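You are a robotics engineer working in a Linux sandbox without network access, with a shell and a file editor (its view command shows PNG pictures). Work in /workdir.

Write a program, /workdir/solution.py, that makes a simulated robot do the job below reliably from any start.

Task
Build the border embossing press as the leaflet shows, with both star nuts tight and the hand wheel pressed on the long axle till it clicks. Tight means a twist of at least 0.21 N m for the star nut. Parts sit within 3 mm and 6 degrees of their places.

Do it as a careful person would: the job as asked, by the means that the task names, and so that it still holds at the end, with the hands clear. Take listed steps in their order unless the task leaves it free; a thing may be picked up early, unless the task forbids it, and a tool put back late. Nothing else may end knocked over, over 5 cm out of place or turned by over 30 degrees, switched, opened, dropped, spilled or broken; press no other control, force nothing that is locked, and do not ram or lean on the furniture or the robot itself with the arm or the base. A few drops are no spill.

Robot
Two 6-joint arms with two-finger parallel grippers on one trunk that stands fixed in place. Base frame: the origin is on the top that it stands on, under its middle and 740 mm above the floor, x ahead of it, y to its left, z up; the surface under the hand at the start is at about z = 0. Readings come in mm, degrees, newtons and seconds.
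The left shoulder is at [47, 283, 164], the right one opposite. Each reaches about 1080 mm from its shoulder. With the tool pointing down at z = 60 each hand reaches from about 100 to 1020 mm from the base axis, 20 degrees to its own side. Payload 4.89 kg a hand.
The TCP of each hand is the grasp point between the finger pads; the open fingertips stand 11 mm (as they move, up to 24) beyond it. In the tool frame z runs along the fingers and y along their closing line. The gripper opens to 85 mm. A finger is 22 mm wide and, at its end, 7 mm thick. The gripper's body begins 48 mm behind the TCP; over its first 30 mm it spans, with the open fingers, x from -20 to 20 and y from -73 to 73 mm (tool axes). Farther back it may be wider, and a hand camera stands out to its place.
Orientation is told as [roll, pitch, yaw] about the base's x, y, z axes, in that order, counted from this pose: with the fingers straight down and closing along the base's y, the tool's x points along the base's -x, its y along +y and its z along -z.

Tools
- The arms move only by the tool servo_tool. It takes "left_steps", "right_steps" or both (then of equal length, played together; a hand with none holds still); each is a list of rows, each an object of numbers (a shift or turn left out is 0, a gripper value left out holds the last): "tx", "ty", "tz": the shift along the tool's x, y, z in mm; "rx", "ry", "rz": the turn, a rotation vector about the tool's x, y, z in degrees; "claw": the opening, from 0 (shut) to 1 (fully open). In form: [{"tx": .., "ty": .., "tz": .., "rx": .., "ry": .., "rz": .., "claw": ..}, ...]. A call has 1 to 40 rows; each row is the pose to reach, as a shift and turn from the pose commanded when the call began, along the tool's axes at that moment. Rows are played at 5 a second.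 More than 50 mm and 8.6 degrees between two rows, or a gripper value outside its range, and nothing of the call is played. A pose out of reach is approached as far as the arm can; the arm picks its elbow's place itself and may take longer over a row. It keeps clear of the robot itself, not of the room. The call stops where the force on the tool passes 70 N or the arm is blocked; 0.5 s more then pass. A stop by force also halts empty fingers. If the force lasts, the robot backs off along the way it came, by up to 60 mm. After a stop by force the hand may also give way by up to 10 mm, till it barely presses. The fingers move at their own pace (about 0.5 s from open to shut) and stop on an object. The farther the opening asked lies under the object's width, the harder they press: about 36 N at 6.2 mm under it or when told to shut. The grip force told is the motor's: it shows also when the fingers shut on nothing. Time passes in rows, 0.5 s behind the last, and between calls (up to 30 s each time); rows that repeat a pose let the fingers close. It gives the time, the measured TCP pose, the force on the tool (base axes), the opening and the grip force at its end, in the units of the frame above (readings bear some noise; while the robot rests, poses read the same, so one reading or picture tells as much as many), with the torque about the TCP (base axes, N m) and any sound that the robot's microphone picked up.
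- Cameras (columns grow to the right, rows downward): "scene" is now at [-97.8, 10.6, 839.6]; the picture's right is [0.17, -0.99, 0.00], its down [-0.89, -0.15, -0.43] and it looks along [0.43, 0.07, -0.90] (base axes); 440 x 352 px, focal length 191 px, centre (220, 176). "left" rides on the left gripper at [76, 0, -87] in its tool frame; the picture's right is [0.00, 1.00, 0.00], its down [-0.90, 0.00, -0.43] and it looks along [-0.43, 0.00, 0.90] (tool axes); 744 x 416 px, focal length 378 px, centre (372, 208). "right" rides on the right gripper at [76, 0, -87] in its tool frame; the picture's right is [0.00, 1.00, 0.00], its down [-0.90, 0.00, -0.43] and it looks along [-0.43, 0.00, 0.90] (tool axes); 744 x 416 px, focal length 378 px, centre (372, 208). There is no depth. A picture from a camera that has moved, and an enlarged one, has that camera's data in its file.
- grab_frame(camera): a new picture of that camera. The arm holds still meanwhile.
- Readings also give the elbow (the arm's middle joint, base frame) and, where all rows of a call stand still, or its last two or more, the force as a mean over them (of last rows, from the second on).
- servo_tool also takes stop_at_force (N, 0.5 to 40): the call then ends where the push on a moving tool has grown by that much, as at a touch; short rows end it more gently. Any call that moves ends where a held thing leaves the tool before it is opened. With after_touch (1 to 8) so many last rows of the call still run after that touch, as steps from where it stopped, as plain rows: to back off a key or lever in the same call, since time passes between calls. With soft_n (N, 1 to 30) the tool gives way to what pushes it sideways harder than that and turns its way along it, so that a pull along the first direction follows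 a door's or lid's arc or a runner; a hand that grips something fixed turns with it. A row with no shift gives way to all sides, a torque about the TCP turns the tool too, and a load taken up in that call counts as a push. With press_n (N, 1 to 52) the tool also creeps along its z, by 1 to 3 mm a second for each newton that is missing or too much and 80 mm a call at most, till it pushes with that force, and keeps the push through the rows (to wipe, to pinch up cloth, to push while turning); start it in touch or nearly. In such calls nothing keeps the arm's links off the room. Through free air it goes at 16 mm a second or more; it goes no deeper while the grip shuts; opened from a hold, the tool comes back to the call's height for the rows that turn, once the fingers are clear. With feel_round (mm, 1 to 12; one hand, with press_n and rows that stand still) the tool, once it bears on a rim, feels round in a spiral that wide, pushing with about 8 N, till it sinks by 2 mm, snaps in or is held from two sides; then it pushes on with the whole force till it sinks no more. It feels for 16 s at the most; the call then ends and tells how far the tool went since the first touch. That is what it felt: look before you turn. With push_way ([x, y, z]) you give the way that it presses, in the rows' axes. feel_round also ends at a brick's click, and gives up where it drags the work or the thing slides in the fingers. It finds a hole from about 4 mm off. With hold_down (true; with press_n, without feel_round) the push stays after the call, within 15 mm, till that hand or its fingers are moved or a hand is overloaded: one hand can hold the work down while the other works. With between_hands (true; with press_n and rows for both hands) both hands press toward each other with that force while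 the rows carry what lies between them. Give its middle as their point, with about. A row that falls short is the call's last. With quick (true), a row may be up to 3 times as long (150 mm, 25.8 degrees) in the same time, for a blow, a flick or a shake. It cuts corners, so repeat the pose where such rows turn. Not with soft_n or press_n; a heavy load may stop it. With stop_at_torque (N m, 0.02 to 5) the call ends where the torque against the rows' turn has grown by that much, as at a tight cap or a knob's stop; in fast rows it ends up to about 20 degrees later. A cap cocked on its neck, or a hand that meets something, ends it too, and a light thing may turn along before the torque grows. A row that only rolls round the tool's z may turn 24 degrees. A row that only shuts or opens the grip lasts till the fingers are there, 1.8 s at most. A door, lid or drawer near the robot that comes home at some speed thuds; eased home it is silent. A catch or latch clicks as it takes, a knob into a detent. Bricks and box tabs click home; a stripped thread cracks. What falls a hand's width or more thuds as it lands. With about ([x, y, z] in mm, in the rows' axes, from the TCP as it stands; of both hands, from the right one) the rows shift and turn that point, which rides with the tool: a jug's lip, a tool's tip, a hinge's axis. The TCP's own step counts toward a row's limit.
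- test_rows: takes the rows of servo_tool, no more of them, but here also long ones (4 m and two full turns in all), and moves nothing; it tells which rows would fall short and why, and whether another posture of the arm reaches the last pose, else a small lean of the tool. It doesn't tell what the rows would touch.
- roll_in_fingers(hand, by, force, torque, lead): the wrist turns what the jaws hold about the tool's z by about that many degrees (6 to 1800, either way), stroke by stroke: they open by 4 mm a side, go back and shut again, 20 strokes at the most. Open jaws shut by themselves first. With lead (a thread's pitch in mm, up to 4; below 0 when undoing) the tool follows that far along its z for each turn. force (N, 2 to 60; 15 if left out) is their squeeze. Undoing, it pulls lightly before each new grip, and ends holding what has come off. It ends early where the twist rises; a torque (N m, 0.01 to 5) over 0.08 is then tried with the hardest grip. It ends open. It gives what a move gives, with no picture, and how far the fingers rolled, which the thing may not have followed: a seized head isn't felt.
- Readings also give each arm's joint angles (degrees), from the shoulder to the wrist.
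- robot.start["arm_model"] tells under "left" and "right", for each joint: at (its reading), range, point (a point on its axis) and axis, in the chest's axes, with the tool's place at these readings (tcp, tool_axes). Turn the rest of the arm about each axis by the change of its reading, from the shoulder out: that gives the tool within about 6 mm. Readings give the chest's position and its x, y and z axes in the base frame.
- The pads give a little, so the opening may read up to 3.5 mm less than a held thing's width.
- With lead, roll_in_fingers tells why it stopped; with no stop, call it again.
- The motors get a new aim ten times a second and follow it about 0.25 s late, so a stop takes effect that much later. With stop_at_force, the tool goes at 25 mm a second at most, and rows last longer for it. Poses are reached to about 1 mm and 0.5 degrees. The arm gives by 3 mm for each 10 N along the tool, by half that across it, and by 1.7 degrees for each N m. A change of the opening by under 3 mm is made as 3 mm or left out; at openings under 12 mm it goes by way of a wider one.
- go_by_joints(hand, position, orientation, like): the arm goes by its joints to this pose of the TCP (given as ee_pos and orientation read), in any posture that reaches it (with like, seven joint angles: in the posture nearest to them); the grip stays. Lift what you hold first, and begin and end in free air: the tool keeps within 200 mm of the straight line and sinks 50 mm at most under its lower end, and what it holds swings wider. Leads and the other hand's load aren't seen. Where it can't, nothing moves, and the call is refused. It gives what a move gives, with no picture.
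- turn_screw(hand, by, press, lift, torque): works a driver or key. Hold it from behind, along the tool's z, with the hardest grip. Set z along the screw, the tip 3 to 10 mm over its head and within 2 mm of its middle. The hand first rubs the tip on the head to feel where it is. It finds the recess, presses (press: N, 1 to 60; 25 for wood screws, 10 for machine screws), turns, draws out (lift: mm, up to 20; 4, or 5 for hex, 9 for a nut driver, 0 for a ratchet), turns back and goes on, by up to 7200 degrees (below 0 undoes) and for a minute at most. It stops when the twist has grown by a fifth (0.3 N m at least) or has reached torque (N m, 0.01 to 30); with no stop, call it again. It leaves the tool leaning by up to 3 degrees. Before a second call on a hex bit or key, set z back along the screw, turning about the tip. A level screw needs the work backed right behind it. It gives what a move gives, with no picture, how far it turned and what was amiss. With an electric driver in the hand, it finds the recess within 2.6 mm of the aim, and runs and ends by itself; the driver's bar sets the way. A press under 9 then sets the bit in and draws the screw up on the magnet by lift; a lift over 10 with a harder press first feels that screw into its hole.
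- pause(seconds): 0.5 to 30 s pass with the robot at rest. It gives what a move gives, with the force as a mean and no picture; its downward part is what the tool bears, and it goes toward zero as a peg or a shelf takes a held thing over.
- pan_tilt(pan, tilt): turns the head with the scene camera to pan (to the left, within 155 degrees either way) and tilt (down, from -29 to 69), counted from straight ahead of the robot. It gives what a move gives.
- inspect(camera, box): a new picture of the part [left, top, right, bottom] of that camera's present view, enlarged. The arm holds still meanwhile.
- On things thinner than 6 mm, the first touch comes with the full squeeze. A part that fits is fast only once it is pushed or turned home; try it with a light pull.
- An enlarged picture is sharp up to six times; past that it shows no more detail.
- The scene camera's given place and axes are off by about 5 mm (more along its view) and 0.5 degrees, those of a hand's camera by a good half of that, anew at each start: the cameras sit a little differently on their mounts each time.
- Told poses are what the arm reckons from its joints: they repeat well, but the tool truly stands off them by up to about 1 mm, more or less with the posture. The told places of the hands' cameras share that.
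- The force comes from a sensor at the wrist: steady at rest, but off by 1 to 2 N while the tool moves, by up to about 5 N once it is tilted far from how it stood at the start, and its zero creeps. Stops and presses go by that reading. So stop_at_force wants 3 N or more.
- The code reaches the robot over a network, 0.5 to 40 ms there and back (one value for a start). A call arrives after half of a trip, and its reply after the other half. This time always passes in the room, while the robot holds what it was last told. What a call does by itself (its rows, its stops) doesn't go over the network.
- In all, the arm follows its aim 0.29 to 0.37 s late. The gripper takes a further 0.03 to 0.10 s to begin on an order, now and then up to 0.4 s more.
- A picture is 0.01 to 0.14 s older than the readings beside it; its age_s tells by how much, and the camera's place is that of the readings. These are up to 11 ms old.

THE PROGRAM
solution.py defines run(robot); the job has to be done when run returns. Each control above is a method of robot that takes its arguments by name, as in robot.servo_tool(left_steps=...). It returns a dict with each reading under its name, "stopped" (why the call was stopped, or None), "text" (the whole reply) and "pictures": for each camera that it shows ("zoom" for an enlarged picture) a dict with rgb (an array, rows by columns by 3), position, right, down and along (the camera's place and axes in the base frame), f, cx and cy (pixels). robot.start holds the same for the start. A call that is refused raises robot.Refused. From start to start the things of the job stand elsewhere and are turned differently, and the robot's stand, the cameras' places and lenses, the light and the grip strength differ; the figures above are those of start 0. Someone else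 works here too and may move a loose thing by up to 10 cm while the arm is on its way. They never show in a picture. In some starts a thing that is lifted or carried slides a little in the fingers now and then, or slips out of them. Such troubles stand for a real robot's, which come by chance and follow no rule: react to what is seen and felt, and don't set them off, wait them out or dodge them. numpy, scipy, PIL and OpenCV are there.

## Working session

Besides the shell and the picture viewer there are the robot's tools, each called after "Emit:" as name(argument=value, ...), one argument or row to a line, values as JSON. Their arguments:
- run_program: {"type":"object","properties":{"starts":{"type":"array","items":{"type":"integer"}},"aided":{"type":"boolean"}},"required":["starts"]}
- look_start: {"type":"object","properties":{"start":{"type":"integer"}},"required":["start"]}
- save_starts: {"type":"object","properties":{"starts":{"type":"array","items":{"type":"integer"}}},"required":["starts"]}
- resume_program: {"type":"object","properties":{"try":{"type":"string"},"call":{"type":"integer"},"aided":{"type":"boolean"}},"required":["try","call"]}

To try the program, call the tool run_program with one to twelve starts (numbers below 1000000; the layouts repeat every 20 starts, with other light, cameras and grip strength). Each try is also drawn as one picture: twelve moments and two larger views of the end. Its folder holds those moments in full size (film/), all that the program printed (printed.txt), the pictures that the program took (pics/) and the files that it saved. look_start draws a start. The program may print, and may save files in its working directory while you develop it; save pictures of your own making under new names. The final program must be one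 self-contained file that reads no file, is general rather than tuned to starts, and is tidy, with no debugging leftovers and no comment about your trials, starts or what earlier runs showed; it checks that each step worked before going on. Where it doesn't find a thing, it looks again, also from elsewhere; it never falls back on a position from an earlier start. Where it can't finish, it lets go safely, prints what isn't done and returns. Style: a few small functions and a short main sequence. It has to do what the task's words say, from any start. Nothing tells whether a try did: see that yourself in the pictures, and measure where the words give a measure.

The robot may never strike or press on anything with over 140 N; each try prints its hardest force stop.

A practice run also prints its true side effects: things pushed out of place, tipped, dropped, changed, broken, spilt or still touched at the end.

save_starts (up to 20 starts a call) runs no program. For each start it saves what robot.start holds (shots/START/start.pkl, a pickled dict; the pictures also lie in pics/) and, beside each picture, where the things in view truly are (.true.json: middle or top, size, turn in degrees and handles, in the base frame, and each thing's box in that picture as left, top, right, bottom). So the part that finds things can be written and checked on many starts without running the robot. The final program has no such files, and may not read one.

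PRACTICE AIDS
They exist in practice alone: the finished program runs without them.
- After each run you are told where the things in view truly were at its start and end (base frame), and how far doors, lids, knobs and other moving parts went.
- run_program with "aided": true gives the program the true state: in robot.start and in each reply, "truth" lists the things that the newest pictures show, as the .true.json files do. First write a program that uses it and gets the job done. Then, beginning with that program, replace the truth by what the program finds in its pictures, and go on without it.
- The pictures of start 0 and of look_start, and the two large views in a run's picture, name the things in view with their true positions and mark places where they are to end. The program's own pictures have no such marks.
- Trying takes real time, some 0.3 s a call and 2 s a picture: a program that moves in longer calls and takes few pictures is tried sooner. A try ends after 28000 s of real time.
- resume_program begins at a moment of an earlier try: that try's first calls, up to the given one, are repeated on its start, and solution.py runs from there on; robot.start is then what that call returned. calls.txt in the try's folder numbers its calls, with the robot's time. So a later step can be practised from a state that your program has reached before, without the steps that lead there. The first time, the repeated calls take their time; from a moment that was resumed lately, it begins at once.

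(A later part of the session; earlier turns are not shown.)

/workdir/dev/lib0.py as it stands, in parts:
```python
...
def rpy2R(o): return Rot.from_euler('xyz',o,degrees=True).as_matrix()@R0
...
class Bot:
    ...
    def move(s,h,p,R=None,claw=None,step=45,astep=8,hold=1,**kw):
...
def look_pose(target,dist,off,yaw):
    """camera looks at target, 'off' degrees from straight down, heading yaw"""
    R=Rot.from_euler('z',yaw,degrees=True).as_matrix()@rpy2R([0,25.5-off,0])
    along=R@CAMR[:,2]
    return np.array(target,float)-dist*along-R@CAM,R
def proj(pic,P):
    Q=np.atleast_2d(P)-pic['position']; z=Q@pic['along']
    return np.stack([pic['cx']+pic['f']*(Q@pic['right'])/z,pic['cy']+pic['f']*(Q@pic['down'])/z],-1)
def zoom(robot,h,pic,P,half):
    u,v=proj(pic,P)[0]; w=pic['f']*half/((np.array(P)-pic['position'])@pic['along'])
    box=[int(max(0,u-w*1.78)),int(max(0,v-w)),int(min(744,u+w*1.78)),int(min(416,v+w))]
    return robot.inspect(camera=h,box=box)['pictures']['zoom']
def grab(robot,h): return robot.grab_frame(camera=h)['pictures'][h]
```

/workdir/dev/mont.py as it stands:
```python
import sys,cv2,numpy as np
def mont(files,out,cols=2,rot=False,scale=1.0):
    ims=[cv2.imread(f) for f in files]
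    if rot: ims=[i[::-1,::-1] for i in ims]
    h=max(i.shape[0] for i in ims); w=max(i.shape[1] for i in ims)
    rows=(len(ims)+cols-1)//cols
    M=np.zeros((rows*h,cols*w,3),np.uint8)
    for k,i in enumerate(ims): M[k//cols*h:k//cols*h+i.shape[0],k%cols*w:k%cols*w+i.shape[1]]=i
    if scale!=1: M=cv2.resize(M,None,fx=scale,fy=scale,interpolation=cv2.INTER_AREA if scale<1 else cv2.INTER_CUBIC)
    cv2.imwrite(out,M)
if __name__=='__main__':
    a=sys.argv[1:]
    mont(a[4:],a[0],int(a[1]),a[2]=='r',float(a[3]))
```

View /workdir/view/a.png

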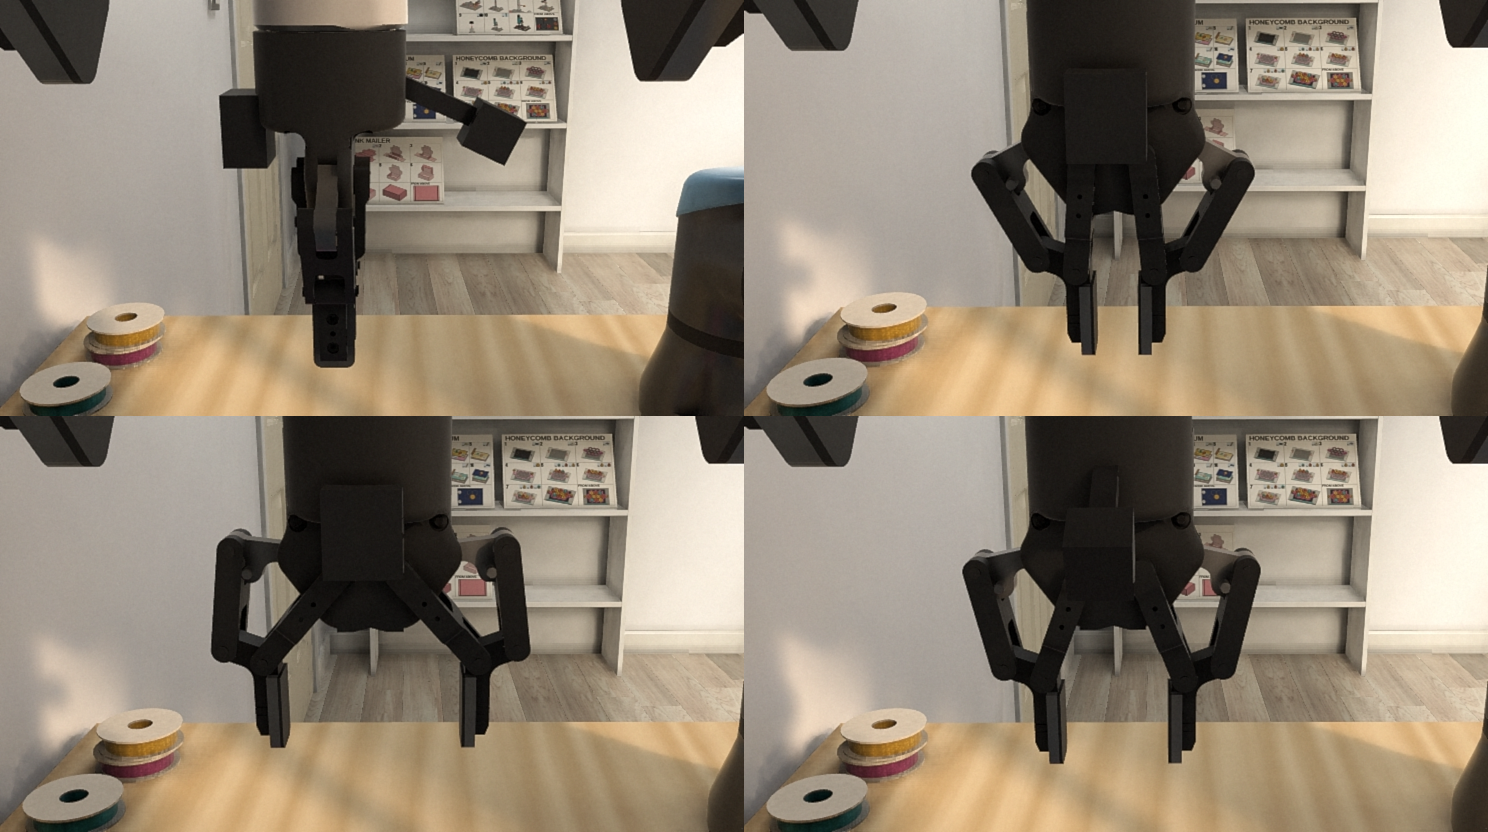

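```bash
cd /workdir; cat > dev/util.py <<'E'
import json,cv2,numpy as np,glob
def load(path):
    path=path.replace('.png','').replace('.json','')
    d=json.load(open(path+'.json'))
    for k in('position','right','down','along'): d[k]=np.array(d[k],float)
    d['rgb']=cv2.imread(path+'.png')[:,:,::-1].copy(); return d
def ray(p,u,v,rot=False):
    if rot: u=p['rgb'].shape[1]-u; v=p['rgb'].shape[0]-v
    return p['along']+p['right']*(u-p['cx'])/p['f']+p['down']*(v-p['cy'])/p['f']
def hit(p,u,v,axis,val,rot=True):
    d=ray(p,u,v,rot); return p['position']+d*(val-p['position'][axis])/d[axis]
E
python3 - <<'E'
import sys; sys.path.insert(0,'dev')
from util import *
Z=[load(f) for f in sorted(glob.glob('runs/005_start0/pics/*zoom.png'))]
def show(i,pts,ox,oy):
    for n,(u,v,yy) in pts.items(): 
        P=hit(Z[i],u-ox,v-oy,1,-200+yy); print(i,n,'lat %.1f  z_tool %.1f'%(P[0]-400.3,200-P[2]))
show(0,dict(tipL=(314,366,17),tipR=(352,366,17),padtop=(314,304,20),knuckleL=(304,300,25),knuckleR=(356,290,25),wideL=(292,180,30),wideR=(368,180,10),boxbot=(223,167,18),boxtop=(220,96,18),boxR=(268,167,18),bodyL=(258,125,0),bodyR=(406,120,0),camlow=(506,164,15),camfar=(526,124,15),camnear=(465,146,15),camtop=(485,104,15)),0,0)
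show(1,dict(tipin=(1095,354,11),tipout=(1082,354,11),tipin2=(1139,354,11),back=(1068,341,8),back2=(1066,290,8),kn=(1030,268,13),kn2=(972,172,13),palm=(1117,213,14),boxL=(1067,162,55),boxR=(1146,162,55),innerk=(1092,270,17),inner2=(1096,160,17)),744,0)
show(2,dict(tipin=(286,747,11),tipout=(271,747,11),tipin2=(461,747,11),back=(257,733,8),kn=(213,657,13),kn2=(217,540,13),palm=(372,631,14),padtop=(285,675,11)),0,416)
show(3,dict(tipin=(1063,763,11),tipout=(1049,763,11),tipin2=(1169,763,11),kn=(992,678,13),kn2=(963,568,13),camL=(1063,548,90),camR=(1133,548,90)),744,416)
E
```

```text
0 tipL lat 10.4  z_tool 23.8
0 tipR lat -10.0  z_tool 23.7
0 padtop lat 9.4  z_tool -13.1
0 knuckleL lat 14.1  z_tool -17.4
0 knuckleR lat -12.5  z_tool -22.9
0 wideL lat 17.9  z_tool -81.3
0 wideR lat -18.5  z_tool -76.7
0 boxbot lat 53.3  z_tool -85.1
0 boxtop lat 52.9  z_tool -120.0
0 boxR lat 31.0  z_tool -85.1
0 bodyL lat 38.0  z_tool -103.2
0 bodyR lat -37.8  z_tool -105.9
0 camlow lat -87.2  z_tool -86.2
0 camfar lat -96.0  z_tool -106.2
0 camnear lat -66.5  z_tool -95.2
0 camtop lat -75.5  z_tool -116.0
1 tipin lat 9.5  z_tool 22.4
1 tipout lat 15.8  z_tool 22.4
1 tipin2 lat -12.1  z_tool 22.3
1 back lat 22.9  z_tool 16.9
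1 back2 lat 23.1  z_tool -10.0
1 kn lat 39.3  z_tool -23.2
1 kn2 lat 64.0  z_tool -70.1
1 palm lat -2.3  z_tool -50.9
1 boxL lat 15.5  z_tool -84.9
1 boxR lat -16.3  z_tool -85.0
1 innerk lat 9.6  z_tool -23.9
1 inner2 lat 6.8  z_tool -76.8
2 tipin lat 40.9  z_tool 10.2
2 tipout lat 48.2  z_tool 10.2
2 tipin2 lat -44.3  z_tool 9.9
2 back lat 55.3  z_tool 4.2
2 kn lat 73.0  z_tool -36.7
2 kn2 lat 67.7  z_tool -92.4
2 palm lat -1.8  z_tool -49.9
2 padtop lat 39.9  z_tool -27.0
3 tipin lat 25.1  z_tool 18.7
3 tipout lat 31.9  z_tool 18.7
3 tipin2 lat -26.8  z_tool 18.5
3 kn lat 57.1  z_tool -26.2
3 kn2 lat 67.6  z_tool -79.4
3 camL lat 12.6  z_tool -104.2
3 camR lat -12.2  z_tool -104.2
```

```bash
cd /workdir; python3 - <<'E'
import sys; sys.path.insert(0,'dev')
from util import *
P='runs/004_start0/pics/'
Z=[load(P+f'{i:03d}_zoom') for i in (4,8,11,14)]
off=[(0,0),(744,0),(0,416),(744,416)]
def tri(n,obs,o=(355,50,0)):
    A=np.zeros((3,3));b=np.zeros(3)
    for i,u,v in obs:
        d=ray(Z[i],u-off[i][0],v-off[i][1],True); d/=np.linalg.norm(d); M=np.eye(3)-np.outer(d,d); A+=M; b+=M@Z[i]['position']
    print(n,(np.linalg.solve(A,b)-o).round(1))
tri('base far-left top',[(0,231,57),(1,976,152),(2,167,672),(3,938,807)])
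tri('base near-right top',[(0,510,355),(1,1277,402),(2,579,682),(3,1250,588)])
tri('post near-left top nl',[(0,227,272),(1,965,195),(2,307,682),(3,1189,655)])
tri('post near-left top fr',[(0,258,235),(1,1001,167),(2,313,642),(3,1147,632)])
tri('post far-right top nl',[(0,481,176),(1,1218,121),(2,417,491),(3,1091,491)])
tri('stud left top',[(0,235,155),(1,990,79),(2,234,568),(3,1059,607)])
tri('stud right top',[(0,505,260),(1,1251,146),(2,488,487),(3,1158,451)])
tri('socket near nl',[(0,327,333),(1,1064,366),(2,440,769),(3,1250,703)])
tri('socket near nr',[(0,413,333),(1,1164,366),(2,500,713),(3,1240,639)])
tri('socket far fr',[(0,413,79),(1,1154,156),(2,319,578),(3,990,639)])
tri('sill left far-outer',[(1,990,290),(2,323,769),(3,1177,765)])
tri('tri apex',[(0,464,288),(1,1218,332),(2,498,667),(3,1190,614)])
tri('tri r',[(0,490,336),(1,1253,382),(2,553,681),(3,1236,598)])
tri('tri l',[(0,439,336),(1,1194,382),(2,524,711),(3,1241,630)])
p=load(P+'018_zoom')
for n,u,v in [('rub end L',122,64),('col L',198,64),('body L',247,64),('body R',450,64),('col R',500,64),('end R',638,64),('ax a',580,48),('ax b',580,80),('col a',475,38),('col b',475,90),('body a',350,14),('body b',350,117),('pat L',123,312),('pat R',576,312),('chock',283,129),('chock',418,129),('chock',283,251),('chock',418,251)]:
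    print(n,hit(p,u,v,2,23 if n!='chock' else 15).round(1))
p=load(P+'022_zoom'); Q=[hit(p,u,v-416,2,25) for u,v in [(317,462),(342,463),(474,470),(499,471),(341,511),(471,517),(330,712),(462,718),(303,757),(328,758),(461,765),(486,766),(313,562),(494,571),(307,657),(489,665)]]
a=np.radians(-93); R=np.array([[np.cos(a),np.sin(a)],[-np.sin(a),np.cos(a)]]); Q=np.array(Q)[:,:2]; print(((Q-Q[[0,3,8,11]].mean(0))@R.T).round(2).tolist())
E
```

```text
base far-left top [77.4 77.3 30.7]
base near-right top [-79.9 -74.2  26.8]
post near-left top nl [-28.1  60.9 112.2]
post near-left top fr [-13.1  47.5 111.4]
post far-right top nl [ 12.9 -45.4 115.2]
stud left top [ 20.4  54.  131.8]
stud right top [-20.  -52.9 132.3]
socket near nl [-66.2  22.5  38.6]
socket near nr [-66.3 -22.3  37.2]
socket far fr [ 67.2 -22.7  35.5]
sill left far-outer [-28.1  60.1  40.8]
tri apex [-43.5 -50.6  27.5]
tri r [-70.1 -64.   27.8]
tri l [-70.2 -37.   28.5]
rub end L [441.3 331.9  23. ]
col L [441.3 309.9  23. ]
body L [441.3 295.7  23. ]
body R [441.3 236.9  23. ]
col R [441.3 222.4  23. ]
end R [441.2 182.5  23. ]
ax a [445.9 199.3  23. ]
ax b [436.6 199.3  23. ]
col a [448.8 229.7  23. ]
col b [433.7 229.7  23. ]
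body a [455.8 265.8  23. ]
body b [425.9 265.9  23. ]
pat L [369.6 331.6  23. ]
pat R [369.5 200.5  23. ]
chock [423.2 286.   15. ]
chock [423.2 245.7  15. ]
chock [386.8 286.   15. ]
chock [386.8 245.8  15. ]
[[-10.7, 17.15], [-7.79, 17.18], [7.59, 17.16], [10.5, 17.2], [-7.62, 11.6], [7.52, 11.69], [-7.69, -11.81], [7.68, -11.72], [-10.55, -17.2], [-7.64, -17.17], [7.85, -17.18], [10.76, -17.15], [-10.56, 5.51], [10.51, 5.55], [-10.69, -5.56], [10.5, -5.4]]
```

```bash
mkdir -p /workdir/src; cd /workdir; cat > src/10_base.py <<'E'
"""Builds the border embossing press with two arms and their hand cameras.

Lengths are in mm, angles in degrees, and a pose is a 4 x 4 matrix in the base frame.
"""
import itertools

import cv2
import numpy as np
from scipy.spatial import ConvexHull
from scipy.spatial.transform import Rotation

X, Y, Z = np.eye(3)


class Trouble(Exception):
    """A step did not go as planned."""


# ---------------------------------------------------------------- poses

def unit(v):
    v = np.asarray(v, float)
    return v / (np.linalg.norm(v, axis=-1, keepdims=True) + 1e-12)


def turn(vector):
    """The rotation matrix of a rotation vector."""
    return cv2.Rodrigues(np.radians(np.asarray(vector, float)))[0]


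def turn_vector(rotation):
    return Rotation.from_matrix(rotation).as_rotvec(degrees=True)


def angle(a, b):
    return np.degrees(np.arccos(np.clip(unit(a) @ unit(b), -1, 1)))


def swing(a, b):
    """The least rotation that takes direction a to direction b."""
    axis = np.cross(unit(a), unit(b))
    if np.linalg.norm(axis) < 1e-6:
        axis = np.cross(a, X if abs(unit(a)[0]) < 0.9 else Y)
    return turn(unit(axis) * angle(a, b))


def pose(position=(0, 0, 0), rotation=np.eye(3)):
    result = np.eye(4)
    result[:3, :3], result[:3, 3] = rotation, position
    return result


def inv(p):
    return pose(-p[:3, :3].T @ p[:3, 3], p[:3, :3].T)


def apply(p, points):
    return np.asarray(points, float) @ p[:3, :3].T + p[:3, 3]


def shifted(p, by):
    return pose(p[:3, 3] + by, p[:3, :3])


def difference(a, b):
    """The shift and the turn (base axes) that lead from pose a to pose b."""
    return np.r_[b[:3, 3] - a[:3, 3], turn_vector(b[:3, :3] @ a[:3, :3].T)]


def nudged(p, by):
    return pose(p[:3, 3] + by[:3], turn(by[3:]) @ p[:3, :3])


E
cat > src/20_solid.py <<'E'
# ---------------------------------------------------------------- shapes

class Solid:
    """A shape made of convex pieces, with sample points along its edges and printed or drilled marks."""

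    def __init__(self, pieces, marks=(), step=1.5):
        self.pieces = [np.asarray(piece, float) for piece in pieces]
        hulls = [ConvexHull(piece) for piece in self.pieces]
        self.planes = [np.unique(hull.equations.round(5), axis=0) for hull in hulls]
        self.corners = np.vstack(self.pieces)
        self.radius = np.linalg.norm(self.corners, axis=1).max()
        self.step = step
        self.lines = [line for hull in hulls for line in self.hull_edges(hull)]
        self.lines += [(a, b, n, n) for ring, n in marks for a, b in zip(ring, np.roll(ring, 1, 0))]
        self.samples = None

    @staticmethod
    def hull_edges(hull):
        for i, neighbours in enumerate(hull.neighbors):
            for k, j in enumerate(neighbours):
                n1, n2 = hull.equations[i, :3], hull.equations[j, :3]
                if j > i and n1 @ n2 < 0.9999:
                    a, b = hull.points[np.delete(hull.simplices[i], k)]
                    yield a, b, n1, n2

    def edges(self):
        """Points on the outer edges: place, direction, both face normals, length, and whether sharp."""
        if self.samples is None:
            rows = []
            for a, b, n1, n2 in self.lines:
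                length = np.linalg.norm(b - a)
                count = max(1, round(length / self.step))
                rows += [np.r_[a + (b - a) * (i + 0.5) / count, (b - a) / length, n1, n2, length / count]
                         for i in range(count)]
            point, along, n1, n2, length = np.split(np.array(rows), [3, 6, 9, 12], axis=1)
            bend = np.sum(n1 * n2, axis=1, keepdims=True)
            beyond = [point + 0.2 * unit(a - b * bend) - 0.02 * b for a, b in ((n1, n2), (n2, n1))]
            keep = (bend[:, 0] > 0.9999) | ((self.clearance(beyond[0]) > 0) & (self.clearance(beyond[1]) > 0))
            sharp = (bend[:, 0] < 0.8) | (bend[:, 0] > 0.9999)
            self.samples = [v[keep] for v in (point, along, n1, n2, length[:, 0], sharp)]
        return self.samples

    def clearance(self, points):
        """A lower bound of each point's distance from the shape; negative inside."""
        return np.min([(points @ e[:, :3].T + e[:, 3]).max(axis=1) for e in self.planes], axis=0)

    def hides(self, points, eye):
        """Which of the points this shape hides from the eye."""
        hidden = np.zeros(len(points), bool)
        for e in self.planes:
            near, far = points @ e[:, :3].T + e[:, 3] + 0.02, e[:, :3] @ eye + e[:, 3] + 0.02
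            cut = near / (near - far + 1e-12)
            enter = np.where(near > far, cut, 0).max(axis=1).clip(0)
            leave = np.where(near > far, 1, cut).min(axis=1)
            hidden |= enter < leave
        return hidden


def box(xs, ys, zs):
    return np.array(list(itertools.product(xs, ys, zs)), float)


def both(value):
    return -value, value


def circle(radius, centre=(0, 0, 0), axis=Z, sides=24):
    a = np.arange(sides) * 2 * np.pi / sides
    return radius * np.c_[np.cos(a), np.sin(a), 0 * a] @ swing(Z, axis).T + centre


def cylinder(radius, start, end, sides=24):
    axis = np.subtract(end, start)
    return np.vstack([circle(radius, centre, axis, sides) for centre in (start, end)])


E
cat > src/30_fit.py <<'E'
# ---------------------------------------------------------------- fitting shapes to pictures

class View:
    """A picture with its camera's pose, and the hand's own parts that hide some of it."""

    def __init__(self, picture, correction=np.eye(4), hand=()):
        axes = np.column_stack([picture[key] for key in ("right", "down", "along")])
        self.told = pose(picture["position"], Rotation.from_matrix(axes).as_matrix())
        self.camera = self.told @ correction
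        self.focal, self.centre = picture["f"], np.array([picture["cx"], picture["cy"]]) - 0.5
        self.rgb = np.asarray(picture["rgb"])
        self.size = np.array(self.rgb.shape[1::-1])
        self.hand = list(hand)
        self.blurs = {}

    @property
    def eye(self):
        return self.camera[:3, 3]

    def project(self, points):
        local = apply(inv(self.camera), points)
        return self.centre + self.focal * local[..., :2] / np.maximum(local[..., 2:], 1)

    def rays(self, pixels):
        flat = (np.asarray(pixels, float) - self.centre) / self.focal
        return unit(np.concatenate([flat, np.ones_like(flat[..., :1])], axis=-1) @ self.camera[:3, :3].T)

    def on_level(self, pixels, height):
        rays = self.rays(pixels)
        return self.eye + rays * (height - self.eye[2]) / np.minimum(rays[..., 2:], -1e-3)

    def shows(self, points, margin=2):
        pixels = self.project(points)
        return np.all((pixels > margin) & (pixels < self.size - 1 - margin), axis=-1)

    def scale(self, point):
        """Pixels per mm at that point."""
        return self.focal / max(apply(inv(self.camera), point)[2], 1)

    def tones(self, blur):
        """The picture's logarithmic colours, blurred by about so many pixels."""
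        blur = 0.7 * 1.5 ** round(np.log(max(blur, 0.7) / 0.7) / np.log(1.5))
        if blur not in self.blurs:
            self.blurs[blur] = cv2.GaussianBlur(np.log(self.rgb.astype(np.float32) + 25), (0, 0), blur)
        return self.blurs[blur]

    def outline(self, things, grow=0):
        """A mask of the pixels that the things, as (solid, pose), cover."""
        mask = np.zeros(self.size[::-1], np.uint8)
        for solid, place in things:
            for piece in solid.pieces:
                points = apply(place, piece)
                if apply(inv(self.camera), points)[:, 2].min() > 5:
                    pixels = (self.project(points).clip(-20000, 20000) * 16).astype(np.int32)
                    cv2.fillConvexPoly(mask, cv2.convexHull(pixels), 1, shift=4)
        return cv2.dilate(mask, np.ones((2 * grow + 1,) * 2, np.uint8)) > 0


def sample(image, pixels):
    pixels = pixels.astype(np.float32)
    return cv2.remap(image, pixels[..., 0], pixels[..., 1], cv2.INTER_LINEAR, borderMode=cv2.BORDER_REPLICATE)


def visible_edges(view, solid, place, others=()):
    """The edge points in sight: place, direction, the outward way across the edge, and weight."""
    point, along, n1, n2, length, sharp = solid.edges()
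    eye = apply(inv(place), view.eye)
    sight = unit(eye - point)
    face1, face2 = np.sum(n1 * sight, axis=1), np.sum(n2 * sight, axis=1)
    rim = face1 * face2 <= 0
    across = np.cross(along, sight)
    foreshortening = np.linalg.norm(across, axis=1)
    across = unit(across) * np.where(np.sum(across * (n1 + n2), axis=1) < 0, -1, 1)[:, None]
    world = apply(place, point)
    index = np.flatnonzero((rim | sharp & (face1 > 0.12) & (face2 > 0.12)) & (foreshortening > 0.25)
                           & view.shows(world))
    index = index[~solid.hides(point[index] + 0.1 * unit(n1 + n2)[index], eye)]
    for other, where in list(others) + view.hand:
        back = inv(where)
        index = index[~other.hides(apply(back, world[index]), apply(back, view.eye))]
    weight = length * foreshortening * np.where(rim, 1, 0.5)
    return world[index], along[index] @ place[:3, :3].T, across[index] @ place[:3, :3].T, weight[index]


def match_edges(view, solid, place, reach, others=()):
    """For each edge point in sight, how far across it the picture's edge lies and how clear that is."""
    point, along, across, weight = visible_edges(view, solid, place, others)
    if not len(point):
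        return point, across, weight, weight, weight
    scale = view.scale(place[:3, 3])
    reach = max(reach, 2.5 / scale)
    tones = view.tones(reach * scale / 6)
    offsets = np.linspace(-reach, reach, 21)
    line = point[:, None] + offsets[:, None] * across[:, None]
    profile = np.mean([sample(tones, view.project(line + k * along[:, None])) for k in (-0.5, 0, 0.5)], axis=0)
    slope = np.linalg.norm(profile[:, 2:] - profile[:, :-2], axis=2) * 2.5
    before, here, after = slope[:, :-2], slope[:, 1:-1], slope[:, 2:]
    clear = np.where((here >= before) & (here > after), here / (here + 0.15), 0)
    best = np.argmax(clear * np.exp(-(offsets[2:-2] / reach) ** 2), axis=1)
    before, here, after, clear = (v[np.arange(len(best)), best] for v in (before, here, after, clear))
    fine = ((after - before) / (4 * here - 2 * before - 2 * after + 1e-9)).clip(-0.5, 0.5)
    return point, across, offsets[2 + best] + fine * reach / 10, clear, weight


def edge_equations(view, solid, place, reach, others=()):
    """Weighted linear equations of a small move of the thing and of the camera on its mount."""
    point, across, miss, clear, weight = match_edges(view, solid, place, reach, others)
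    weight = np.sqrt(weight * clear ** 2 / (1 + (3 * miss / max(reach, 0.6)) ** 2))
    thing = np.c_[across, np.radians(np.cross(point - place[:3, 3], across))]
    axes = view.camera[:3, :3]
    camera = -np.c_[across @ axes, np.radians(np.cross(point - view.eye, across)) @ axes]
    return thing * weight[:, None], camera * weight[:, None], miss * weight


def refine(views, solid, place, others=(), reaches=(4, 3, 2, 2, 1.3, 1.3, 0.8, 0.8), prior=None, firmness=None):
    """Moves a pose till the solid's edges lie on the pictures'; firmness ties it to the prior pose."""
    for reach in reaches:
        equations = [edge_equations(view, solid, place, reach, others) for view in views]
        matrix = [e[0] for e in equations] + [np.diag([0.3] * 3 + [0.1] * 3)]
        target = [e[2] for e in equations] + [np.zeros(6)]
        if prior is not None:
            matrix.append(firmness)
            target.append(firmness @ difference(place, prior))
        place = nudged(place, np.linalg.lstsq(np.vstack(matrix), np.concatenate(target), rcond=None)[0])
    return place


def agreement(views, solid, place, others=()):
    """The share of the solid's edges in sight that the pictures show, and their length."""
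    found = total = 0
    for view in views:
        _, _, miss, clear, weight = match_edges(view, solid, place, 1.2, others)
        slack = max(0.5, 0.8 / view.scale(place[:3, 3]))
        found += weight @ (np.minimum(1, clear / 0.5) ** 2 * np.exp(-(miss / slack) ** 2))
        total += weight.sum()
    return found / (total + 1e-9), total


E
cat > dev/models.py <<'E'
def block_solid(height, grooves, L=17.15, T=10.6, G=7.65, B=11.7, r=5.5):
    xs = r * np.cos(np.linspace(0, np.pi, 7))
    def side(x):
        dip = np.sqrt(max(r*r - x*x, 0))
        return [(x, y, s * (height / 2 - dip * (s in grooves))) for y in both(T) for s in (-1, 1)]
    xs = np.r_[B, xs, -B]
    body = [side(a) + side(b) for a, b in zip(xs, xs[1:])]
    return Solid(body + [box((i*B, i*L), (j*G, j*T), both(height/2)) for i in (-1,1) for j in (-1,1)])
def roller_solid(e0=82, e1=64, R=14.5, b=29, c=42.5, cr=7.5, ar=4.8):
    return Solid([cylinder(R,-b*Y,b*Y), cylinder(cr,-c*Y,c*Y), cylinder(ar,-e0*Y,e1*Y)],step=2)
def frame_solid(bx=80,by=75,bz=20,px0=12.4,px1=27.5,py0=46.5,py1=60.5,pz=104,sz=32,sx=20,sy=53.5,st=123,sr=4,kx0=33,kx1=67,ky=22.5,kz=28.5,kw=4):
    p=[box(both(bx),both(by),(0,bz))]
    for j in (-1,1):
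        p+=[box((i*px0,i*px1),(j*py0,j*py1),(bz,pz)) for i in (-1,1)]
        p+=[box(both(px0),(j*py0,j*py1),(bz,sz)), cylinder(sr,(j*sx,j*sy,pz),(j*sx,j*sy,st),16)]
        p+=[box((j*a,j*b),both(ky),(bz,kz)) for a,b in ((kx0,kx0+kw),(kx1-kw,kx1))]
        p+=[box((j*kx0,j*kx1),(i*(ky-kw),i*ky),(bz,kz)) for i in (-1,1)]
    return Solid(p,[(np.array([(-43.5,-50.5,bz),(-70,-64,bz),(-70,-37,bz)]),Z)],step=3)
def tray_solid(lx=30,ly=29,top=25.25,lip=2.5,floor=18,under=14,fx=12.5,fy=18,bot=25.25):
    return Solid([box(both(lx),both(ly),(under,floor)),box(both(fx),both(fy),(-bot,under))]+[box(both(lx),(j*ly,j*(ly-lip)),(floor,top)) for j in (-1,1)],step=2)
def plate_solid(lx=29,ly=66,h=4,hx=20,hy=53.5,hr=4.7):
    return Solid([box(both(lx),both(ly),both(h))],[(circle(hr,(j*hx,j*hy,k*h)),k*Z) for j in (-1,1) for k in (-1,1)],step=2.5)
def wheel_solid(R=24.3,h=11,hr=5):
    return Solid([cylinder(R,-h*Y,h*Y,12)],[(circle(hr,h*Y,Y),Y)],step=2)
def nut_solid(R=13.5,hub=9,z=-3,hr=4.1,h=8):
    return Solid([cylinder(R,z*Z,h*Z),cylinder(hub,-h*Z,z*Z)],[(circle(hr,k*h*Z),k*Z) for k in (-1,1)])
E
cat dev/lib0.py > solution.py; cat >> solution.py <<'E'
def run(robot):
    b=Bot(robot)
    def view(h,T,d,off,yaw,zs):
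        p,R=look_pose(T,d,off,yaw); b.move(h,p,R,hold=2); r=b.move(h,p,R,hold=2)
        print(h,T,off,yaw,p.round(),r[h+'_ee_pos'],r['stopped'])
        pic=grab(robot,h)
        for P,w in zs: zoom(robot,h,pic,P,w)
    b.move('left',[400,500,357])
    F=[355,50,70]; N=[469,-44,17]
    for off,yaw in [(0,0),(0,90),(0,-90),(35,0),(35,90),(35,-80),(55,70)]:
        view('right',F,300,off,yaw,[(F,95)])
    b.move('right',[400,-150,300],rpy2R([0,0,0]))
    Tr=[330,-286,34]; W=[251,-294,32]; N2=[416,-289,17]; Pl=[440,-175,21]; W1=[283,-160,24]; B=[310,-106,17]
    view('right',[440,-200,20],260,0,0,[(Pl,45),(N2,22)])
    view('right',[330,-260,20],280,0,0,[(Tr,42),(W,35),(N2,22),(W1,28)])
    view('right',[330,-270,20],280,10,-90,[(Tr,42),(W,35),(N2,22),(W1,28),(Pl,70)])
    view('right',[330,-280,20],260,62,-90,[(Tr,42),(W,35),(N2,22)])
    view('right',[330,-280,20],260,20,0,[])
    view('right',[350,-280,20],260,70,110,[(Tr,42),(W,35),(N2,22),(Pl,45)])
E
```

```text
(no output)
```

Emit:
run_program(
  starts=[0],
)

```text
start 0: the program ran to its end; ended at 67 s after 66 calls; force stops 0; side effects: none; picture: runs/006_start0/film.png
truly, at the start (base frame, mm): brass block middle [290.0, 185.0, 17.0], turned -93.0 degrees; brass block middle [310.0, -106.0, 17.0], turned 79.0 degrees; white block middle [269.0, -58.0, 24.0], turned -64.0 degrees; white block middle [283.0, -160.0, 24.0], turned 161.0 degrees; black block middle [223.0, 291.0, 22.0], turned 176.0 degrees; black block middle [200.0, -195.0, 22.0], turned 129.0 degrees; rubber roller middle [440.0, 256.0, 24.0], turned 180.0 degrees; pattern roller middle [370.0, 265.0, 24.0], turned -180.0 degrees; top plate middle [440.0, -175.0, 21.0], turned -90.0 degrees; feed tray middle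 [330.0, -286.0, 34.0], turned 6.0 degrees; feed tray middle [300.0, 384.0, 34.0], turned -19.0 degrees; hand wheel middle [251.0, -294.0, 32.0], turned -141.0 degrees; star nut middle [469.0, -44.0, 17.0], turned -40.0 degrees; star nut middle [416.0, -289.0, 17.0], turned 39.0 degrees; press leaflet middle [624.0, 102.0, 133.0], turned -91.0 degrees; teal ribbon reel middle [670.0, -450.0, 10.0], turned 90.0 degrees
truly, at the end (base frame, mm): brass block middle [290.0, 185.0, 17.0], turned -93.0 degrees; brass block middle [310.0, -106.0, 17.0], turned 79.0 degrees; white block middle [269.0, -58.0, 24.0], turned -64.0 degrees; white block middle [283.0, -160.0, 24.0], turned 161.0 degrees; black block middle [223.0, 291.0, 22.0], turned 176.0 degrees; black block middle [200.0, -195.0, 22.0], turned 129.0 degrees; rubber roller middle [440.0, 256.0, 24.0], turned 180.0 degrees; pattern roller middle [370.0, 265.0, 24.0], turned -180.0 degrees; top plate middle [440.0, -175.0, 21.0], turned -90.0 degrees; feed tray middle [330.0, -286.0, 34.0], turned 6.0 degrees; feed tray middle [300.0, 384.0, 34.0], turned -19.0 degrees; hand wheel middle [251.0, -294.0, 32.0], turned -141.0 degrees; star nut middle [469.0, -44.0, 17.0], turned -40.0 degrees; star nut middle [416.0, -289.0, 17.0], turned 39.0 degrees; teal ribbon reel middle [670.0, -450.0, 10.0], turned 90.0 degrees; gold ribbon reel middle [646.0, -554.0, 30.0], turned 90.0 degrees
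right [355, 50, 70] 0 0 [386.  50. 259.] [386.1, 49.2, 258.8] None
right [355, 50, 70] 0 90 [355.  81. 259.] [355.2, 81.7, 259.7] None
right [355, 50, 70] 0 -90 [355.  19. 259.] [355.9, 19.6, 259.3] None
right [355, 50, 70] 35 0 [272.  50. 242.] [272.4, 49.6, 242.4] None
right [355, 50, 70] 35 90 [355. -33. 242.] [355.4, -33.6, 242.2] None
right [355, 50, 70] 35 -80 [341. 131. 242.] [340.5, 131.4, 242.4] None
right [355, 50, 70] 55 70 [308. -79. 204.] [308.8, -78.8, 203.7] None
right [440, -200, 20] 0 0 [ 471. -200.  169.] [471.4, -200.3, 168.7] None
right [330, -260, 20] 0 0 [ 361. -260.  189.] [362.0, -260.4, 188.9] None
right [330, -270, 20] 10 -90 [ 330. -271.  192.] [329.8, -271.4, 191.3] None
right [330, -280, 20] 62 -90 [ 330. -163.  117.] [329.6, -163.7, 117.2] None
right [330, -280, 20] 20 0 [ 308. -280.  170.] [308.6, -279.7, 170.2] None
right [350, -280, 20] 70 110 [ 394. -401.  100.] [394.4, -401.2, 100.2] None
```

```bash
cd /workdir; ls src dev; P=runs/006_start0/pics; ls $P | grep png | tr '\n' ' '; F=$(ls $P/*zoom.png | tail -7); echo $F; python3 dev/mont.py view/a.png 3 r 0.66 $F
```

```text
dev:
lib0.py
models.py
mont.py
util.py

src:
10_base.py
20_solid.py
30_fit.py
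000_left.png 000_right.png 000_scene.png 005_right.png 006_zoom.png 009_right.png 010_zoom.png 014_right.png 015_zoom.png 019_right.png 020_zoom.png 023_right.png 024_zoom.png 028_right.png 029_zoom.png 033_right.png 034_zoom.png 039_right.png 040_zoom.png 041_zoom.png 044_right.png 045_zoom.png 046_zoom.png 047_zoom.png 048_zoom.png 052_right.png 053_zoom.png 054_zoom.png 055_zoom.png 056_zoom.png 057_zoom.png 060_right.png 061_zoom.png 063_zoom.png 064_zoom.png 067_right.png 071_right.png 072_zoom.png 073_zoom.png 074_zoom.png 075_zoom.png runs/006_start0/pics/061_zoom.png runs/006_start0/pics/063_zoom.png runs/006_start0/pics/064_zoom.png runs/006_start0/pics/072_zoom.png runs/006_start0/pics/073_zoom.png runs/006_start0/pics/074_zoom.png runs/006_start0/pics/075_zoom.png
```

View /workdir/view/a.png

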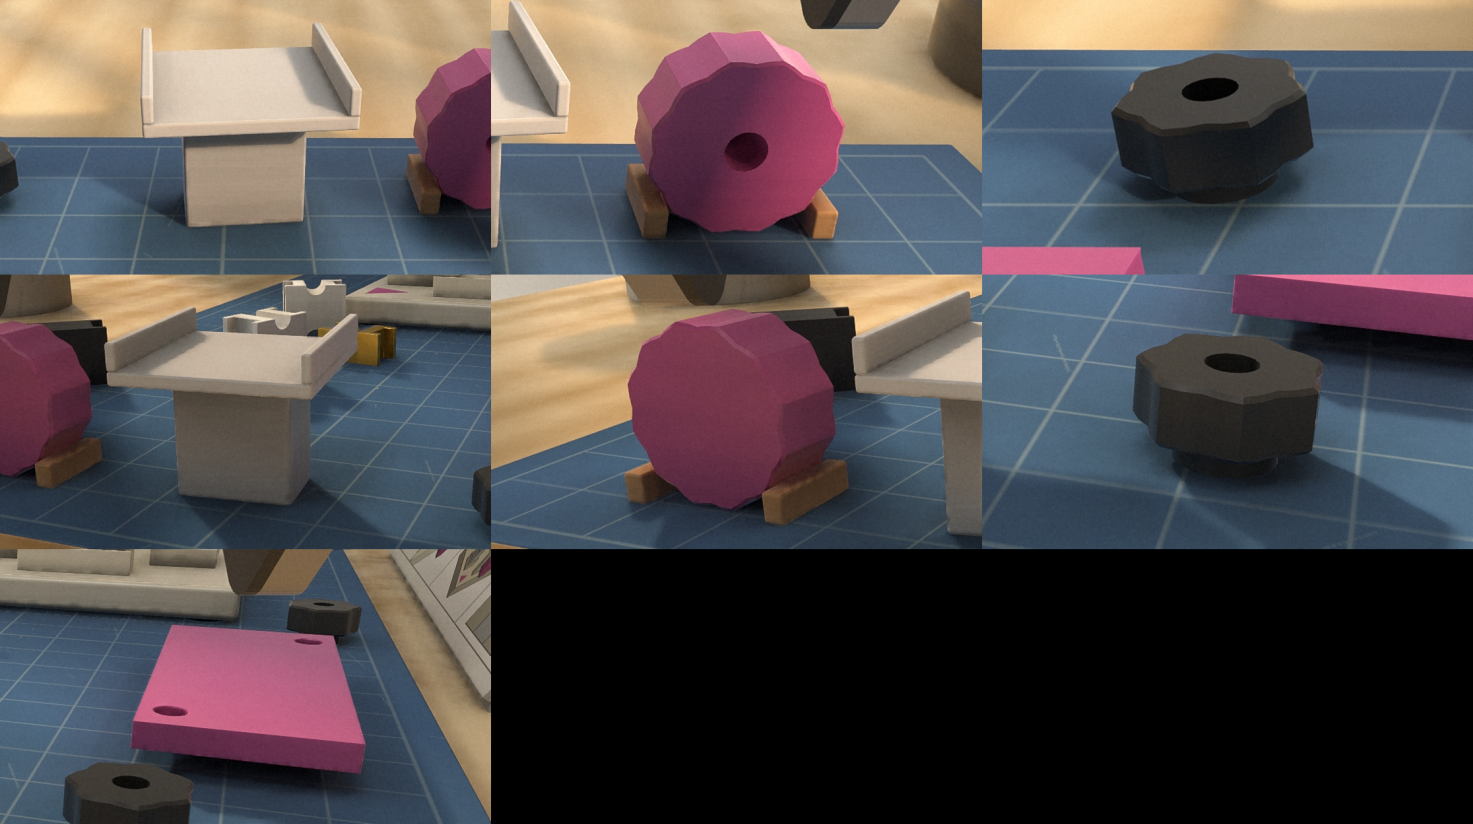

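```bash
cd /workdir; cat > dev/dimfit.py <<'E'
import sys,inspect,glob; sys.path.insert(0,'/workdir/dev')
from util import *
for f in sorted(glob.glob('/workdir/src/[123]0*.py')): exec(open(f).read())
exec(open('/workdir/dev/models.py').read())
def draw(view,things,others=(),col=(0,255,0),up=1):
    im=cv2.resize(view.rgb[:,:,::-1].copy(),None,fx=up,fy=up)
    for s,p in things:
        P=visible_edges(view,s,p,others)[0]
        for u,v in view.project(P): cv2.circle(im,(int(((u+.5)*up-.5)*16),int(((v+.5)*up-.5)*16)),14,col,-1,cv2.LINE_AA,4)
    return im
def calib(pics,solid,place,D=np.eye(4),reaches=(8,6,4,3,2,2,1.3,1,0.8,0.8)):
    views=[View(p) for p in pics]
    for reach in reaches:
        for v in views: v.camera=v.told@D
        E=[edge_equations(v,solid,place,reach) for v in views]
        A=np.vstack([np.c_[e[0],e[1]] for e in E]+[np.eye(12)*.3]); b=np.concatenate([e[2] for e in E]+[np.zeros(12)])
        x=np.linalg.lstsq(A,b,rcond=None)[0]; place=nudged(place,x[:6]); D=D@pose(x[6:9],turn(x[9:]))
    for v in views: v.camera=v.told@D
    return place,D,views
def dims(views,fn,place,names,kw={},reaches=(2,1.5,1,1,.8,.8),own=0.):
    k={n:p.default for n,p in inspect.signature(fn).parameters.items() if p.default is not inspect._empty}; k.update(kw)
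    places=[place]*len(views)
    from scipy.spatial import cKDTree
    for reach in reaches:
        s=fn(**k); S=s.edges()[0]
        dS=[]
        for n in names:
            S2=fn(**{**k,n:k[n]+0.02}).edges()[0]; dS.append((S2[cKDTree(S2).query(S)[1]]-S)/0.02)
        dS=np.stack(dS,1); dS[np.abs(dS)>1.6]=0; tree=cKDTree(S)
        A=[];b=[];nv=len(views)
        for i,(v,pl) in enumerate(zip(views,places)):
            P,m,miss,cl,w=match_edges(v,s,pl,reach)
            if not len(P): continue
            w=np.sqrt(w*cl**2/(1+(3*miss/reach)**2)); idx=tree.query(apply(inv(pl),P))[1]
            J=np.einsum('nkj,nj->nk',dS[idx],m@pl[:3,:3]); O=np.zeros((len(P),nv,3)); O[:,i]=m*own
            A.append(np.c_[m,np.radians(np.cross(P-pl[:3,3],m)),J,O.reshape(len(P),-1)]*w[:,None]); b.append(miss*w)
        n=6+len(names); A.append(np.diag([.2]*n+[2.]*(3*nv))); b.append(np.r_[np.zeros(n),-2*np.concatenate([p[:3,3]-place[:3,3] for p in places])])
        x=np.linalg.lstsq(np.vstack(A),np.concatenate(b),rcond=None)[0]
        places=[shifted(nudged(p,x[:6]),x[n+3*i:n+3*i+3]*own) for i,p in enumerate(places)]; place=nudged(place,x[:6])
        for j,nm in enumerate(names): k[nm]+=x[6+j]
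    s=fn(**k)
    print(fn.__name__,{n:round(float(k[n]),2) for n in names},'at',place[:3,3].round(2),turn_vector(place[:3,:3]).round(2),'agree',[round(agreement([v],s,p)[0],2) for v,p in zip(views,places)])
    return s,places
E
cat > dev/t1.py <<'E'
exec(open('dev/dimfit.py').read())
P='runs/006_start0/pics/'
pics=[load(P+f'{i:03d}_zoom') for i in (6,10,15,20,24,29,34)]
s=frame_solid(); place,D,views=calib(pics,s,pose((355,50,8.5)))
print(place[:3,3],turn_vector(place[:3,:3]),D[:3,3],turn_vector(D[:3,:3]))
names='bx by px0 px1 py0 py1 pz sz sx sy st sr kx0 kx1 ky kz kw bz'.split()
s,pl=dims(views,frame_solid,place,names,own=1)
print(np.round([p[:3,3] for p in pl],2).tolist())
place,D,views=calib(pics,s,place,D,(2,1,1,.8,.8));print(place[:3,3],turn_vector(place[:3,:3]),D[:3,3],turn_vector(D[:3,:3]))
np.save('dev/D0r.npy',D)
s,pl=dims(views,frame_solid,place,names,own=1)
print(np.round([p[:3,3] for p in pl],2).tolist())
cv2.imwrite('view/a.png',draw(views[6],[(s,pl[6])],up=2)[::-1,::-1][:,200:1300])
E
time python3 dev/t1.py
```

```text
[355.43990669  50.49822275   6.32784604] [ 0.0062547   0.10054662 -0.0689516 ] [-0.69674023 -1.99336842 -0.64809596] [-0.18542099  0.13467695  0.09760304]
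frame_solid {'bx': 80.28, 'by': 75.26, 'px0': 12.22, 'px1': 28.04, 'py0': 46.61, 'py1': 60.27, 'pz': 105.09, 'sz': 32.8, 'sx': 20.19, 'sy': 53.46, 'st': 124.28, 'sr': 4.06, 'kx0': 33.86, 'kx1': 66.82, 'ky': 22.65, 'kz': 30.49, 'kw': 4.03, 'bz': 19.5} at [355.56  50.63   5.67] [ 0.12 -0.03 -0.04] agree [np.float64(0.88), np.float64(0.86), np.float64(0.89), np.float64(0.79), np.float64(0.78), np.float64(0.78), np.float64(0.74)]
[[355.49, 50.4, 5.57], [355.44, 50.47, 5.59], [355.61, 50.53, 5.89], [355.73, 50.72, 5.52], [355.53, 50.6, 5.71], [355.37, 50.87, 5.43], [355.75, 50.84, 5.97]]
[355.48546737  50.53960408   6.01328743] [ 0.0723085   0.03452214 -0.12018311] [-0.52623793 -0.64119583 -1.01015323] [0.03226088 0.10620566 0.16521563]
frame_solid {'bx': 80.43, 'by': 75.38, 'px0': 12.23, 'px1': 28.04, 'py0': 46.59, 'py1': 60.26, 'pz': 105.2, 'sz': 32.6, 'sx': 20.17, 'sy': 53.38, 'st': 124.6, 'sr': 4.07, 'kx0': 33.85, 'kx1': 66.85, 'ky': 22.64, 'kz': 30.37, 'kw': 4.05, 'bz': 19.03} at [355.53  50.61   6.  ] [ 0.13 -0.02 -0.12] agree [np.float64(0.89), np.float64(0.88), np.float64(0.9), np.float64(0.81), np.float64(0.8), np.float64(0.79), np.float64(0.74)]
[[355.49, 50.41, 5.88], [355.43, 50.53, 5.86], [355.6, 50.5, 6.13], [355.64, 50.75, 5.93], [355.49, 50.52, 6.07], [355.4, 50.88, 5.74], [355.67, 50.66, 6.38]]
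real	0m8.432s
user	0m10.417s
sys	0m0.179s
```

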